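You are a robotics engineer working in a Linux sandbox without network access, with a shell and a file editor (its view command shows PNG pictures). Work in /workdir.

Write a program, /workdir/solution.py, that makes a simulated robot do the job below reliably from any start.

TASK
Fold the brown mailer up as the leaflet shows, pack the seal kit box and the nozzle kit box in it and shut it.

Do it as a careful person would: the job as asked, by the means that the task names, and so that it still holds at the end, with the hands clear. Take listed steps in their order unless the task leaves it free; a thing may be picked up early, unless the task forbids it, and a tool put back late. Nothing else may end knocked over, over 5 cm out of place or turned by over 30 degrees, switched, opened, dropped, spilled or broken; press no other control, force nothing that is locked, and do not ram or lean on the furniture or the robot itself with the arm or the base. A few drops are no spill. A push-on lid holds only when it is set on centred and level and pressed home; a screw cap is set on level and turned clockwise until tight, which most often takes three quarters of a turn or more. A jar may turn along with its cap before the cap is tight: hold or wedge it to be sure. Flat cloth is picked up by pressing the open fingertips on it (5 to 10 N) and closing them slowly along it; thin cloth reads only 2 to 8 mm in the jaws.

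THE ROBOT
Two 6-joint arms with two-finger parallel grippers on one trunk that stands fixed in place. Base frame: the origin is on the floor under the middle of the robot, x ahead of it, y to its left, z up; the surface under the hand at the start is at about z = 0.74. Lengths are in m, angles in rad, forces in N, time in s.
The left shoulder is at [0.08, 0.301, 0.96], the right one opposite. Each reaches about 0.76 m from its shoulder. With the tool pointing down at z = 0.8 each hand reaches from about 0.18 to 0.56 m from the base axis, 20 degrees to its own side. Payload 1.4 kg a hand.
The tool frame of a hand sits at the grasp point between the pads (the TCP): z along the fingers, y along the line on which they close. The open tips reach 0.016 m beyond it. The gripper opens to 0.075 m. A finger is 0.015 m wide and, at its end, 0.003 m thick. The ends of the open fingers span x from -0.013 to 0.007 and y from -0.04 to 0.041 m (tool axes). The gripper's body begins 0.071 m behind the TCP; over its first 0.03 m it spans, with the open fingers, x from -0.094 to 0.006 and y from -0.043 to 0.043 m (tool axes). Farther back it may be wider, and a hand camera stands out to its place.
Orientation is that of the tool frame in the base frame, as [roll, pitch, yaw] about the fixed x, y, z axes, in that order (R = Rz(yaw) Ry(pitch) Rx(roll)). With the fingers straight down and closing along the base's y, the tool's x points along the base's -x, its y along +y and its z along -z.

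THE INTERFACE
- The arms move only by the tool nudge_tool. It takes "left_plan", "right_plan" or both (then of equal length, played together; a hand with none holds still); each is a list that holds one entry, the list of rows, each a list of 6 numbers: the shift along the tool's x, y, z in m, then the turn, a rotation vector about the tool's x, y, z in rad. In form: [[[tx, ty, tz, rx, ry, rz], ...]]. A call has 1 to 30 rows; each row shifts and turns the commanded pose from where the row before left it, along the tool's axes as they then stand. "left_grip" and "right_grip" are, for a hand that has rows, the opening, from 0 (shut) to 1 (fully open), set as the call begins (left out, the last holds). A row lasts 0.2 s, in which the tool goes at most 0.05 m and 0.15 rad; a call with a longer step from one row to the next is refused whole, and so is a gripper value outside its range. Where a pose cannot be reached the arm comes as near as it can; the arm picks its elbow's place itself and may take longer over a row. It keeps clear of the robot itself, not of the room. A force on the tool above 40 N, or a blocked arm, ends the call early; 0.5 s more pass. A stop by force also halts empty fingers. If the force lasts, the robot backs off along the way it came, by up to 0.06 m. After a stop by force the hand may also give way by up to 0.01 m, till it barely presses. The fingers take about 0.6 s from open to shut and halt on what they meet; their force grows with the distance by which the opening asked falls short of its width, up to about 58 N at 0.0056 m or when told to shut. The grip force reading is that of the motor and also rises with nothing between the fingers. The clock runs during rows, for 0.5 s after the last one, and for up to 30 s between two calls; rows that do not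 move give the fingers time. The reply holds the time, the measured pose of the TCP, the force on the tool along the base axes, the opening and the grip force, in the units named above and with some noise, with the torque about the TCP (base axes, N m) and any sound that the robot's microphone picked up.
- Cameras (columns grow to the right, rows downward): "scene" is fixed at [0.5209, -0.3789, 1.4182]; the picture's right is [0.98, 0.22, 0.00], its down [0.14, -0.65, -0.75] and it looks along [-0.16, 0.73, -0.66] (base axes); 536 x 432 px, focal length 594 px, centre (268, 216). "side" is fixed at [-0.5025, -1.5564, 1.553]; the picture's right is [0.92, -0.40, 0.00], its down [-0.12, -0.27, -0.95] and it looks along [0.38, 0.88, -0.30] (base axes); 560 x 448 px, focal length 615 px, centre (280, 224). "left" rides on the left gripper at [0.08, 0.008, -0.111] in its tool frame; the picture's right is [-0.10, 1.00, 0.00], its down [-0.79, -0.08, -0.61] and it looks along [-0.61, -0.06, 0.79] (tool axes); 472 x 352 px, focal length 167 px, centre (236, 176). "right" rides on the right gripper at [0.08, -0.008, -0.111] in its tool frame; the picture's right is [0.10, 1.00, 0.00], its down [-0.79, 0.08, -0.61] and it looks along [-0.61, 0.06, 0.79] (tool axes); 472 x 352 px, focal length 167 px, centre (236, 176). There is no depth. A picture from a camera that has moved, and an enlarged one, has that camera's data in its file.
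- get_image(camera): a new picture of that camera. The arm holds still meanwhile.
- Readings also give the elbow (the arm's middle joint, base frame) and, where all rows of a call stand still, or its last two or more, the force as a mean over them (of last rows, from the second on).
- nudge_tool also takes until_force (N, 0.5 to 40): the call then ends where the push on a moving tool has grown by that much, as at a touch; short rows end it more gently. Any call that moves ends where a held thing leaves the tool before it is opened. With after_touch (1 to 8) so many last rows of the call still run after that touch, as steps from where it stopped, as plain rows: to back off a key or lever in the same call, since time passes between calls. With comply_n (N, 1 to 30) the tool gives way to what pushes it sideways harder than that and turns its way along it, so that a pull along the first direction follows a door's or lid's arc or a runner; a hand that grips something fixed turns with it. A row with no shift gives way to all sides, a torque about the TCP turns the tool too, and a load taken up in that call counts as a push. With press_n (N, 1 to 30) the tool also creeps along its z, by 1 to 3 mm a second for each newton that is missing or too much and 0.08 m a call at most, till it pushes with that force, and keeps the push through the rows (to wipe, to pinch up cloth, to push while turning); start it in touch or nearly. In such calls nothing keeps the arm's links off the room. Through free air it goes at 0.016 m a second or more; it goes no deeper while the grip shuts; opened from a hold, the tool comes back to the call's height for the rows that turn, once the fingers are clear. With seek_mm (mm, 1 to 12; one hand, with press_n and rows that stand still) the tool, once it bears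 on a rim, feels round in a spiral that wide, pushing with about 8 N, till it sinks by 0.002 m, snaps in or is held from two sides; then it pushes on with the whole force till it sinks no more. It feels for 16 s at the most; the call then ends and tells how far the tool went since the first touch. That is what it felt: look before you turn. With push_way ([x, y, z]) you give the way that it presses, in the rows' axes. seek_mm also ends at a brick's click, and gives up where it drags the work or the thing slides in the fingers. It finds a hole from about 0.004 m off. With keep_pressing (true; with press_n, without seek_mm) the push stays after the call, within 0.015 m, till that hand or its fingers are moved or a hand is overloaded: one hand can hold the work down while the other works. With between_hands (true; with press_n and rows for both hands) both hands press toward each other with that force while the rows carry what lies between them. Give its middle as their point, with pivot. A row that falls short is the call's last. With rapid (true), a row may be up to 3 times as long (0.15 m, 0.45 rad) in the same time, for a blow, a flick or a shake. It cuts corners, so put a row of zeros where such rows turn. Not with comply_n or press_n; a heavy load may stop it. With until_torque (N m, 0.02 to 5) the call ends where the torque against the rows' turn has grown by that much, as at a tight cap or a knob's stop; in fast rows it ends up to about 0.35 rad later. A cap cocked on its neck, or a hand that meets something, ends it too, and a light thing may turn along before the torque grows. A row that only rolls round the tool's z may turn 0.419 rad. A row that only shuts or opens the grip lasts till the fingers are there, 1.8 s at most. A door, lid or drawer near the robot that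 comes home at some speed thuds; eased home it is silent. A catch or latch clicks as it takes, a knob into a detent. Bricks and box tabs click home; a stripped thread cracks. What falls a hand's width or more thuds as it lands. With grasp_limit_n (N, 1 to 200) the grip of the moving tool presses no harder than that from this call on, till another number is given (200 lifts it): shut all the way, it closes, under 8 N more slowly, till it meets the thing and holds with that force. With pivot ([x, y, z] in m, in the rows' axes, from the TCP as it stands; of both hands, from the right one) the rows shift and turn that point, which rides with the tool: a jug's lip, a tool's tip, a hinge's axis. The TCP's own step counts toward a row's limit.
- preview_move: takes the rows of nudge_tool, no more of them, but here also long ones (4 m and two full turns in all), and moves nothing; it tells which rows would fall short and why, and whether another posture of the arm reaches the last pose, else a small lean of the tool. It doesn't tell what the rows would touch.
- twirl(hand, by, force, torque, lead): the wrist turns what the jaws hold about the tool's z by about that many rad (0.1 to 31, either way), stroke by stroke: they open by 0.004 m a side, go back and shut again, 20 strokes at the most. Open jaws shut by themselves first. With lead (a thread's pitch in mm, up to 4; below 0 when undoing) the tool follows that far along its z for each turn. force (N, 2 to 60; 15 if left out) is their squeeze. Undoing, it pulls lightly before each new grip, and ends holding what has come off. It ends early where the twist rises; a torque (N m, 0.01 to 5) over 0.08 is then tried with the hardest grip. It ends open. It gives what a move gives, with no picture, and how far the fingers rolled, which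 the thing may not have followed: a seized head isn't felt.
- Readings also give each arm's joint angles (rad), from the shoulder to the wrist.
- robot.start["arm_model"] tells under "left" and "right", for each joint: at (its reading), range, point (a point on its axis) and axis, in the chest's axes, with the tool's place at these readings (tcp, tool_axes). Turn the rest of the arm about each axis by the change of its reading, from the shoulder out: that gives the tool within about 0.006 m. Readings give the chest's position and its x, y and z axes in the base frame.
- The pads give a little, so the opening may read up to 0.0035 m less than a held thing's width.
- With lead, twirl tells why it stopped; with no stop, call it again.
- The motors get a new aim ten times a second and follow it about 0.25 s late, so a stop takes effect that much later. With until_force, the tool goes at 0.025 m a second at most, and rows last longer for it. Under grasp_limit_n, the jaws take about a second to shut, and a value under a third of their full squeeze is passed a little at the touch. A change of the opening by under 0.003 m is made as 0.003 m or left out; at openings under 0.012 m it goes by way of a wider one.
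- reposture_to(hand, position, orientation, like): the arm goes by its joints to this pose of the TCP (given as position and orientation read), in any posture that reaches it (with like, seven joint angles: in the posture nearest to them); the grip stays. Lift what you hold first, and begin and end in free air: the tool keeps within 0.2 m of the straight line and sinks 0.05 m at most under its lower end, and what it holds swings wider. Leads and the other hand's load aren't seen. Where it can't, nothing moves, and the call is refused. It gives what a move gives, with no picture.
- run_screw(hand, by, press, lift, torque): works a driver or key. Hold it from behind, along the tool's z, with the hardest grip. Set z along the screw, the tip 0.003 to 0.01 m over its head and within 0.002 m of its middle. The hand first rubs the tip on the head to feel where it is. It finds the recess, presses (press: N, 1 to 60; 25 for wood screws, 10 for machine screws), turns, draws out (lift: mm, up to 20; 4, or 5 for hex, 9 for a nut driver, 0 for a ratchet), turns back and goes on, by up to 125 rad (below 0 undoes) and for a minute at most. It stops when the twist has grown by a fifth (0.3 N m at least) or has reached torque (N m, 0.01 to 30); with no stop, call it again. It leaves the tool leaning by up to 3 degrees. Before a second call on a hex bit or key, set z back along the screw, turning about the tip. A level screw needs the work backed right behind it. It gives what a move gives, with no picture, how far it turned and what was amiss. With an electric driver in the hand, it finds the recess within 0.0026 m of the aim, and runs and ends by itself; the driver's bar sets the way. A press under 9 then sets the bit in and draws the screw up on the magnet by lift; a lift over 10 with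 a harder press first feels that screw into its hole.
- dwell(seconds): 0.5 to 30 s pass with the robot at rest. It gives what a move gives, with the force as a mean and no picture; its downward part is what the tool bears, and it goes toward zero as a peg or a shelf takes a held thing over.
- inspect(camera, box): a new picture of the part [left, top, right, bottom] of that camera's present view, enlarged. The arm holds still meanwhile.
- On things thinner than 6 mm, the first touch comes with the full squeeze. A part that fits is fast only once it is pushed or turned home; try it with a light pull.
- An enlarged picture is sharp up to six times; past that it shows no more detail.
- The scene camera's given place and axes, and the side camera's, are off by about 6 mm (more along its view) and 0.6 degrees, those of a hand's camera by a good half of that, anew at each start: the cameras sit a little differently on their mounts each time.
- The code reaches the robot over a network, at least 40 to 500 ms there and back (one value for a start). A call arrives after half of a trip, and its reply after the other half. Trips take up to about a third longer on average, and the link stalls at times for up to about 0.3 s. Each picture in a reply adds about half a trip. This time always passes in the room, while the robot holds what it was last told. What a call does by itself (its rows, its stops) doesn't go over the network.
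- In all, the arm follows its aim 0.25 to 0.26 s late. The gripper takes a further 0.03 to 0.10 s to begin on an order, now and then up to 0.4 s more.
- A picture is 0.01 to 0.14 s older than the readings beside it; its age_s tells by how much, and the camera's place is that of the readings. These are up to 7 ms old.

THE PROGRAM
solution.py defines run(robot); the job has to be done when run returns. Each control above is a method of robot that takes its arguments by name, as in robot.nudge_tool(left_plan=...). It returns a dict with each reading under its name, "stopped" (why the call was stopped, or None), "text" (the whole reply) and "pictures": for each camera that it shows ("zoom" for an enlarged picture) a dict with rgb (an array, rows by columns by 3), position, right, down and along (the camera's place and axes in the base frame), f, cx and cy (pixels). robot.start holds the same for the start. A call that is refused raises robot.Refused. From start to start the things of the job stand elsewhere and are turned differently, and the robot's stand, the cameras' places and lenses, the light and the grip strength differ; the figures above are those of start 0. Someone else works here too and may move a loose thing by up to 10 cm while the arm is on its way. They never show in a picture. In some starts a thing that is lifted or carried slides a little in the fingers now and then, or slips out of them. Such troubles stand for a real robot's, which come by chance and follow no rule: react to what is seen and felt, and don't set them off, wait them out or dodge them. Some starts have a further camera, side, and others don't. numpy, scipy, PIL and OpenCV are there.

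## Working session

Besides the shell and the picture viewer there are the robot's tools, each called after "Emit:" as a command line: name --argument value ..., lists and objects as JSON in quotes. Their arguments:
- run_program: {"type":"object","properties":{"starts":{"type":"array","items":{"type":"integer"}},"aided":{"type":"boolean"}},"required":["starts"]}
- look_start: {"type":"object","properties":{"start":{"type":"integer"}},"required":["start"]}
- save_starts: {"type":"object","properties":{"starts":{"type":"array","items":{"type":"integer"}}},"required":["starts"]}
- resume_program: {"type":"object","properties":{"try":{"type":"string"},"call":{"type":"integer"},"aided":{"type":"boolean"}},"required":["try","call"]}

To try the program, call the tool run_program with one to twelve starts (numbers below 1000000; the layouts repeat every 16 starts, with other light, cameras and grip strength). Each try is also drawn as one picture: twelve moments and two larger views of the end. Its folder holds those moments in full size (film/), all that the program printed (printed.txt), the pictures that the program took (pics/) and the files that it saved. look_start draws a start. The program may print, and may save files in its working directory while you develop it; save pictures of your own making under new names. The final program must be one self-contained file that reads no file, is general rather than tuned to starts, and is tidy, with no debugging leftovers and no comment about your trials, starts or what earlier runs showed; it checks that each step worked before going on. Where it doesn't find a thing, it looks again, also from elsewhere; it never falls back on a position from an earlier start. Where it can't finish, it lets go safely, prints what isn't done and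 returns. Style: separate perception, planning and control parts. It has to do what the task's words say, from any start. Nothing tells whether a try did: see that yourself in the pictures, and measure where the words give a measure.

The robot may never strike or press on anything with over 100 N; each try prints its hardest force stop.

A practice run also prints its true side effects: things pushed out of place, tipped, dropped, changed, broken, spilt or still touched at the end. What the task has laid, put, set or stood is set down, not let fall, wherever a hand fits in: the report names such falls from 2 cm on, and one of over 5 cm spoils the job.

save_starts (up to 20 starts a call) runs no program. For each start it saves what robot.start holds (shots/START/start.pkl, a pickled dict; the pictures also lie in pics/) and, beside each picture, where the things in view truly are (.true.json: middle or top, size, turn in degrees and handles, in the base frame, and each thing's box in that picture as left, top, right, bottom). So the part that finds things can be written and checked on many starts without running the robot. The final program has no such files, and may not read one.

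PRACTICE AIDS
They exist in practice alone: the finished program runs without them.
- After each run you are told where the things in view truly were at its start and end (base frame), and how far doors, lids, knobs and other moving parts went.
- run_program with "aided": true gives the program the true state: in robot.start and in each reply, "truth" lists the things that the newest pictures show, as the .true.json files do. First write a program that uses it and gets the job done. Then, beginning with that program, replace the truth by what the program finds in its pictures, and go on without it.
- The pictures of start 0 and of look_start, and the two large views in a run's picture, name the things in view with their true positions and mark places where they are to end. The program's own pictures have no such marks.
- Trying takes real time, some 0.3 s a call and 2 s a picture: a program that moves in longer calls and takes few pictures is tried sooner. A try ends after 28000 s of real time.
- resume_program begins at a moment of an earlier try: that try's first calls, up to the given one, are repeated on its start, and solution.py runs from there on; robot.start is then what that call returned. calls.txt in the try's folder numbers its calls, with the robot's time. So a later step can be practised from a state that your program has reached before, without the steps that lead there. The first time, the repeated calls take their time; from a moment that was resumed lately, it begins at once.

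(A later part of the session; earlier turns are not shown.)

```bash
cd /workdir && ls && wc -l p/*.py dev/*.py
```

```text
__pycache__
b.py
dev
dry.py
dryall.sh
lg.sh
lg2.sh
mk.py
mk.sh
p
pics
runs
sh.py
shots
solution.py
src
start0
w
   176 p/a_base.py
   130 p/b_arm.py
    92 p/c_mailer.py
    64 p/d_calib.py
   412 p/e_see.py
   471 p/f_plan.py
   693 p/g_strokes.py
   193 p/h_control.py
   295 p/i_hands.py
   232 p/j_job.py
     2 dev/all.py
     1 dev/f1.py
   128 dev/harness.py
    11 dev/t1.py
     2 dev/t2.py
    26 dev/t3.py
  2928 total
```

```bash
cd /workdir && cat p/a_base.py p/b_arm.py p/c_mailer.py
```

```text
"""Fold the brown mailer, pack the two kit boxes in it and shut it.

Parts: geometry (arms, mailer), perception, planning, control, and the job itself.
Lengths are in mm and angles in degrees, except for joint angles (rad) and at the robot's interface.
A pose is a 4x4 matrix. A hand's pose has the tool's axes and sits midway between the fingertips.
"""
import itertools
import re
from contextlib import suppress
from dataclasses import dataclass, field, replace
from functools import cached_property, lru_cache, partial

import cv2
import numpy as np
from scipy import ndimage
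from scipy.optimize import least_squares
from scipy.spatial import ConvexHull, cKDTree
from scipy.spatial.transform import Rotation

HANDS = ("left", "right")
OTHER = {"left": "right", "right": "left"}
X, Y, Z = np.eye(3)
TABLE_Z = 740.0


class Trouble(Exception):
    """A step of the job cannot be done or did not work."""


# ======================================================================================
# Geometry: poses and solids. These functions take stacks of poses as well as single ones.
# ======================================================================================

def vec(*values):
    return np.array(values, float)


def unit(v):
    return v / np.linalg.norm(v, axis=-1, keepdims=True)


def sin(degrees):
    return np.sin(np.radians(degrees))


def cos(degrees):
    return np.cos(np.radians(degrees))


def wrap(degrees, period=360):
    return (degrees + period / 2) % period - period / 2


def heading(degrees):
    return np.stack([cos(degrees), sin(degrees), np.zeros_like(degrees)], -1)


SKEW = np.cross(np.eye(3)[:, None], np.eye(3)).transpose(0, 2, 1).reshape(3, 9)


def rotation(axis, rad):
    """The pose of a turn about a unit axis through the origin."""
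    k = (axis @ SKEW).reshape(np.shape(axis)[:-1] + (3, 3))
    rad = np.asarray(rad, float)[..., None, None]
    return pose(axes=np.eye(3) + np.sin(rad) * k + (1 - np.cos(rad)) * (k @ k))


def turn(axis, degrees):
    return rotation(axis, np.radians(degrees))


def from_rotvec(v):
    return pose(axes=cv2.Rodrigues(np.asarray(v, float))[0])


def to_rotvec(p):
    return Rotation.from_matrix(p[..., :3, :3]).as_rotvec()


def pose(point=(0, 0, 0), axes=np.eye(3)):
    result = np.zeros(np.broadcast_shapes(np.shape(point)[:-1], axes.shape[:-2]) + (4, 4))
    result[..., :3, :3], result[..., :3, 3], result[..., 3, 3] = axes[..., :3, :3], point, 1
    return result


def place_of(p):
    return p[..., :3, 3]


def inverse(p):
    return pose(axes=p.swapaxes(-1, -2)) @ pose(-place_of(p))


def apply(p, points):
    points = np.asarray(points)
    return points @ p[..., :3, :3].swapaxes(-1, -2) + (place_of(p) if points.ndim == 1 else p[..., None, :3, 3])


def on_table(x, y, yaw):
    return pose(np.stack([x, y, np.full(np.shape(x), TABLE_Z)], -1), turn(Z, yaw))


def yaw_of(p):
    return np.degrees(np.arctan2(p[..., 1, 0], p[..., 0, 0]))


def blend(a, b, t):
    return pose(place_of(a + t * (b - a)), a @ from_rotvec(t * to_rotvec(inverse(a) @ b)))


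def apart(a, b):
    """Distance and angle between two poses."""
    cosine = ((a * b)[..., :3, :3].sum((-1, -2)) - 1) / 2
    return np.linalg.norm(place_of(a - b), axis=-1), np.degrees(np.arccos(np.clip(cosine, -1, 1)))


def grid(*ranges):
    """Every combination of the given values, one array for each range."""
    return [values.ravel() for values in np.meshgrid(*(np.asarray(r, float) for r in ranges), indexing="ij")]


def along_edges(corners, step, closed=True):
    """Points on a polygon's edges, at most `step` apart."""
    corners = np.asarray(corners, float)
    ends = np.roll(corners, -1, 0) if closed else corners[1:]
    return np.vstack([np.linspace(a, b, int(np.linalg.norm(b - a) / step) + 1, endpoint=False)
                      for a, b in zip(corners, ends)])


def block(low, high):
    return np.array(list(itertools.product(*zip(low, high))), float)


def rod(start, end, radius):
    start, end = vec(*start), vec(*end)
    way = unit(end - start)
    ring = apply(turn(way, np.arange(22.5, 360, 45)), unit(np.cross(way, X if abs(way[0]) < .8 else Y))) * radius * 1.05
    return np.vstack([start + ring, end + ring])


class Solid:
    """A union of convex pieces, with points on its edges and a table of distances around it."""

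    def __init__(self, pieces, step, cell, reach):
        self.hulls, self.cell, self.reach = [ConvexHull(corners) for corners in pieces], cell, reach
        points = []
        for corners, hull in zip(pieces, self.hulls):
            points.append(corners[hull.vertices])
            for face, (simplex, neighbours) in enumerate(zip(hull.simplices, hull.neighbors)):
                for k, other in enumerate(neighbours):
                    if other > face and hull.equations[face, :3] @ hull.equations[other, :3] < .999:
                        points.append(along_edges(corners[np.delete(simplex, k)], step, False)[1:])
        self.points = np.unique(np.vstack(points).round(1), axis=0)
        self.low = self.points.min(0) - reach - cell

    @cached_property
    def table(self):
        x, y, z = np.ix_(*(np.arange(a, b + self.reach + 2 * self.cell, self.cell, dtype=np.float32)
                           for a, b in zip(self.low, self.points.max(0))))
        table = np.float32(self.reach)
        for hull in self.hulls:
            piece = np.float32(-np.inf)
            for a, b, c, d in np.unique(hull.equations.round(4), axis=0).astype(np.float32):
                piece = np.maximum(piece, a * x + b * y + (c * z + d))
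            table = np.minimum(table, piece)
        return table

    def distance(self, places, points):
        """Least signed distance of the points from the solid at each of its places, `reach` at the most."""
        if not len(points):
            return np.full(places.shape[:-2], float(self.reach))
        to_cells = (pose(self.cell / 2 - self.low) @ inverse(places))[..., :3, :].astype(np.float32) / self.cell
        cells = (to_cells @ np.c_[points, np.ones(len(points))].T.astype(np.float32)).astype(np.int32)
        return self.table.ravel()[np.ravel_multi_index(tuple(np.moveaxis(cells, -2, 0)), self.table.shape, "clip")].min(-1)


# ======================================================================================
# Geometry: the arms
# ======================================================================================

SHOULDER = {"left": vec(60, 300, 960), "right": vec(60, -300, 960)}
MIRROR = {"left": -1, "right": 1}
UPPER_ARM, FOREARM, WRIST_DROP = 264.0, vec(245, 0, 60), 74.0
TCP_TO_TIP = 16.0
TIP_TO_WRIST = vec(-44, 0, -166.3 - TCP_TO_TIP)
TOOL_DOWN = turn(Y, 180)
JOINT_LOW = vec(-2.583, -1.535, .035, -1.535, .035, -2.059)
JOINT_HIGH = vec(3.019, 2.059, 3.054, 1.535, 3.106, 2.059)
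JOINT_STIFFNESS = vec(80, 80, 80, 10, 10, 10) * 1000      # N mm / rad
MOST_LEAD = (90, 17)        # a command farther ahead of the hand than this counts as a blocked arm
FULL_OPENING = 75.0
TIP_HALF_WIDTH, TIP_THICKNESS = 6.0, 2.3


def links(hand, q, stretch=(0, 0)):
    """Poses of the upper arm, the forearm, the wrist and the hand at joint angles q."""
    s, q = MIRROR[hand], np.moveaxis(q, -1, 0)
    upper = pose(SHOULDER[hand]) @ rotation(Z, s * q[0]) @ pose(20 * X) @ rotation(Y, q[1])
    fore = upper @ pose((UPPER_ARM + stretch[0]) * Z) @ rotation(Y, q[2] - np.pi / 2)
    wrist = fore @ pose(FOREARM + stretch[1] * X) @ rotation(Y, q[3] - np.pi / 2) @ pose(-WRIST_DROP * Z)
    tool = wrist @ rotation(X, -s * (q[4] - np.pi / 2)) @ rotation(Z, -s * q[5]) @ TOOL_DOWN @ pose(-TIP_TO_WRIST)
    return upper, fore, wrist, tool


def forward(hand, q):
    return links(hand, q)[3]


def solve(hand, target):
    """Joint angles for a hand pose."""
    s = MIRROR[hand]
    w = np.moveaxis(apply(target, TIP_TO_WRIST) - SHOULDER[hand], -1, 0)
    swing = np.arctan2(w[1], w[0])
    m = np.moveaxis(rotation(Z, -swing) @ target @ TOOL_DOWN, (-2, -1), (0, 1))
    lean, pitch, roll = -np.arcsin(np.clip(m[1, 2], -1, 1)), np.arctan2(m[0, 2], m[2, 2]), np.arctan2(m[1, 0], m[1, 1])
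    out, up = np.hypot(w[0], w[1]) - 20 + WRIST_DROP * np.sin(pitch), w[2] + WRIST_DROP * np.cos(pitch)
    fore = np.linalg.norm(FOREARM)
    bend = np.arccos(np.clip((out ** 2 + up ** 2 - UPPER_ARM ** 2 - fore ** 2) / (2 * UPPER_ARM * fore), -1, 1))
    q1 = np.arctan2(out, up) - np.arctan2(fore * np.sin(bend), UPPER_ARM + fore * np.cos(bend))
    q2 = bend + np.arctan2(FOREARM[2], FOREARM[0])
    return np.stack([s * swing, q1, q2, pitch + np.pi - q1 - q2, np.pi / 2 - s * lean, -s * roll], -1)


def joint_margin(q):
    """How far the joints are from their limits and the elbow from straight (rad; below 0: out of reach)."""
    return np.minimum(np.minimum(q - JOINT_LOW, JOINT_HIGH - q).min(-1), (q[..., 2] - .45) / 2)


def joint_axes(hand, q):
    """Directions of the six joint axes, a point on each, and the hand's pose."""
    s = MIRROR[hand]
    upper, fore, wrist, tool = links(hand, q)
    side = upper[..., :3, 1]
    axes = np.stack(np.broadcast_arrays(s * Z, side, side, side, -s * wrist[..., :3, 0], s * tool[..., :3, 2]), -2)
    points = np.stack(np.broadcast_arrays(SHOULDER[hand], place_of(upper), place_of(fore), apply(fore, FOREARM), *[place_of(wrist)] * 2), -2)
    return axes, points, tool


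def command_for(hand, q, force, at=0 * Z, moment=0 * Z, effort=1.0):
    """The joint angles to ask of the soft arm so that, at q, this point of the hand exerts this force and the hand this moment."""
    axes, points, tool = joint_axes(hand, q)
    lead = (np.cross(axes, apply(tool, at)[..., None, :] - points) @ force + axes @ moment) / JOINT_STIFFNESS
    distance, angle = apart(tool, forward(hand, q + lead))
    lead /= np.maximum(np.maximum(distance / MOST_LEAD[0], angle / MOST_LEAD[1]) / effort, 1)[..., None]
    return np.clip(q + lead, JOINT_LOW + (.02, .02, .3, .02, .02, .02), JOINT_HIGH - .02)


def gravity_torque(hand, q):
    """The joints' load in N m."""
    axes, o, tool = joint_axes(hand, q)
    masses = [(1.2, (o[1] + o[2]) / 2, 2), (1.0, (o[2] + o[3]) / 2, 3), (.45, (o[3] + o[4]) / 2, 4),
              (.4, o[4], 5), (.7, apply(tool, (-40, 0, -106)), 6)]
    torque = np.zeros(6)
    for mass, centre, carried_by in masses:
        lever = (centre - o[:carried_by]) / 1000
        torque[:carried_by] += 9.81 * mass * (lever[:, 0] * axes[:carried_by, 1] - lever[:, 1] * axes[:carried_by, 0])
    return torque


def finger_pieces():
    """A finger, its pad in the plane y = 0 and its back toward +y."""
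    def slab(outline):
        thickness = np.interp([-z for _, z in outline], [0, 31, 82], [TIP_THICKNESS, 7.5, 21])
        return np.array([(x, y, z) for (x, z), t in zip(outline, thickness) for y in (0, t)])
    return [slab([(6.3, 0), (-6, 0), (-31, -31), (6.3, -31)]),
            slab([(6.3, -31), (-31, -31), (-63, -63), (-63, -87), (6.3, -87)]),
            slab([(-63, -63), (-94, -73), (-94, -87), (-63, -87)])]


FINGER = Solid(finger_pieces(), 20, 1, 48)
PALM = Solid([block((-94, -43, -117), (6, 43, -87)), rod((-44, 0, -116), (-44, 0, -211), 29), block((-94, -10, -146), (-73, 10, -116)),
              block((72, -21, -150), (102, 21, -120)), block((-15, -12, -146), (80, 12, -130))], 25, 2.5, 60)
WRIST = Solid([rod((8, 0, 0), (70, 0, 0), 29), block((20, -30, 0), (50, 30, 74)), rod((0, -35, 74), (0, 35, 74), 32)], 25, 4, 76)
FORE = Solid([rod((0, -40, 0), (0, 40, 0), 40), rod((30, 0, 58), (245, 0, 60), 30)], 25, 4, 76)
TRUNK_FRONT, TRUNK_TOP = 152.0, 853.0


def finger_parts(tool, opening):
    """Solids with their places."""
    shift = pose(np.multiply.outer(opening / 2, Y))
    return [(FINGER, tool @ shift), (FINGER, tool @ np.diag([1., -1, 1, 1]) @ shift)]


def arm_parts(hand, q, opening):
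    """Two fingers, the palm, the wrist and the forearm."""
    _, fore, wrist, tool = links(hand, q)
    return finger_parts(tool, opening) + [(PALM, tool), (WRIST, wrist), (FORE, fore)]


def parts_points(parts):
    return np.concatenate([apply(places, solid.points) for solid, places in parts], -2)


def arm_points(parts, told=None):
    """Points on the hand where it is; then on the hand, and on wrist and forearm, both there and where the arm is told to go."""
    def points(*some):
        return np.vstack([parts_points(part).reshape(-1, 3) for part in some])

    both = [parts, told] if told else [parts]
    return points(parts[:3]), points(*(one[:3] for one in both)), points(*(one[3:] for one in both))


def parts_distance(parts, points):
    return np.min([solid.distance(places, points) for solid, places in parts], 0)




# ======================================================================================
# Geometry: the mailer
# Its frame lies on the table under the middle of the floor panel: x to the right, y toward the lid.
# ======================================================================================

BOARD = 3.0
HALF_DEPTH, WALL_HEIGHT = 51.5, 63.1
EAR_X, OUTER_X, TOP_X, INNER_X, INNER_END = 85.0, 88.0, 151.3, 158.0, 218.4
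LID_Y, WING_X, TUCK_Y, TUCK_END = 114.6, 76.5, 214.0, 271.0
SIDES = {"left": -1, "right": 1}


@dataclass
class Panel:
    """One stiff panel: its outline on the flat blank and the crease that joins it to its parent."""
    outline: np.ndarray
    parent: str = None
    hinge: tuple = (0, 0)
    outward: tuple = (0, 1)

    def __post_init__(self):
        self.outline = np.array(self.outline, float)
        if cv2.contourArea(self.outline.astype(np.float32), True) < 0:
            self.outline = self.outline[::-1]
        self.out, self.pivot = vec(*self.outward, 0), vec(*self.hinge, BOARD / 2)
        self.axis = np.cross(self.out, Z)
        lattice = np.stack(grid(*[np.arange(-120, 120, 6)] * 2), 1) @ turn(Z, 17)[:2, :2] + self.outline.mean(0)
        inside = [p for p in lattice if cv2.pointPolygonTest(self.outline.astype(np.float32), p, True) > 2]
        flat = np.vstack([along_edges(self.outline, 4), np.reshape(inside, (-1, 2))])
        self.points = np.c_[flat, np.full(len(flat), BOARD / 2)]

    def covers(self, points):
        """Whether these points of the flat blank lie within the panel's hull."""
        sides = ConvexHull(self.outline).equations
        return (points @ sides[:, :2].T + sides[:, 2] < 0).all(-1)

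    def fold(self, angle):
        return pose(self.pivot) @ turn(self.axis, angle) @ pose(-self.pivot)


def symmetric(half):
    return half + [(-x, y) for x, y in reversed(half)]


def make_panels():
    notch = [(11, -LID_Y), (9.5, -109.1), (5.5, -105.1), (.1, -103.6)]
    panels = {
        "floor": Panel(symmetric([(OUTER_X, -HALF_DEPTH), (OUTER_X, HALF_DEPTH)])),
        "front": Panel(symmetric([(85.3, -HALF_DEPTH), (85.3, -LID_Y)] + notch), "floor", (0, -HALF_DEPTH), (0, -1)),
        "back": Panel(symmetric([(85.3, HALF_DEPTH), (85.3, LID_Y), (77.5, LID_Y)]), "floor", (0, HALF_DEPTH)),
        "lid": Panel(symmetric([(77.5, LID_Y), (77.5, 117.6), (77.5, 208), (77.5, 214.5), (72.3, 214.5)]), "back", (0, LID_Y)),
        "tuck": Panel(symmetric([(72.3, 214.5), (72.3, 250), (70.6, 257.5), (66, 264.5), (58.8, 269.3),
                                 (51.5, TUCK_END)]), "lid", (0, TUCK_Y))}
    ear = vec((85.3, 54.7), (131.8, 54.7), (131.8, 96.5), (107, 111), (85.3, 112.3))
    wing = vec((77.5, 117.6), (84, 118.1), (92.5, 120.7), (103.7, 127.7), (113, 136), (121.8, 146.5),
               (130.6, 159.5), (130.6, 188.5), (77.5, 208))
    outer = vec((OUTER_X, -53), (TOP_X, -53), (TOP_X, -48.6), (TOP_X, 48.6), (TOP_X, 53), (OUTER_X, 53))
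    top = vec((TOP_X, -48.6), (INNER_X, -48.3), (INNER_X, 48.3), (TOP_X, 48.6))
    inner = vec((INNER_X, -48.3), (INNER_END, -45.6), (INNER_END, -10.5), (221.2, -8), (221.2, 8),
                (INNER_END, 10.5), (INNER_END, 45.6), (INNER_X, 48.3))
    for side, s in SIDES.items():
        for name, outline, parent, hinge_x in [
                ("front ear", ear * (1, -1), "front", EAR_X), ("back ear", ear, "back", EAR_X),
                ("wing", wing, "lid", WING_X), ("outer", outer, "floor", OUTER_X),
                ("top", top, side + " outer", TOP_X), ("inner", inner, side + " top", INNER_X)]:
            panels[f"{side} {name}"] = Panel(outline * (s, 1), parent, (s * hinge_x, 0), (s, 0))
    return panels


PANELS = make_panels()


def panel_poses(angles):
    """Where each panel of the flat blank has gone at these crease angles, in the mailer's frame.

    An entry "place" among the angles moves the whole mailer.
    """
    poses = {"floor": angles.get("place", np.eye(4))}
    for name, panel in PANELS.items():
        if panel.parent:
            angle = angles.get(name, 0)
            poses[name] = poses[panel.parent] @ panel.fold(angle) if angle else poses[panel.parent]
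    return poses


def card_points(angles, names=PANELS):
    poses = panel_poses(angles)
    return np.vstack([np.zeros((0, 3))] + [apply(poses[name], PANELS[name].points) for name in names])
```

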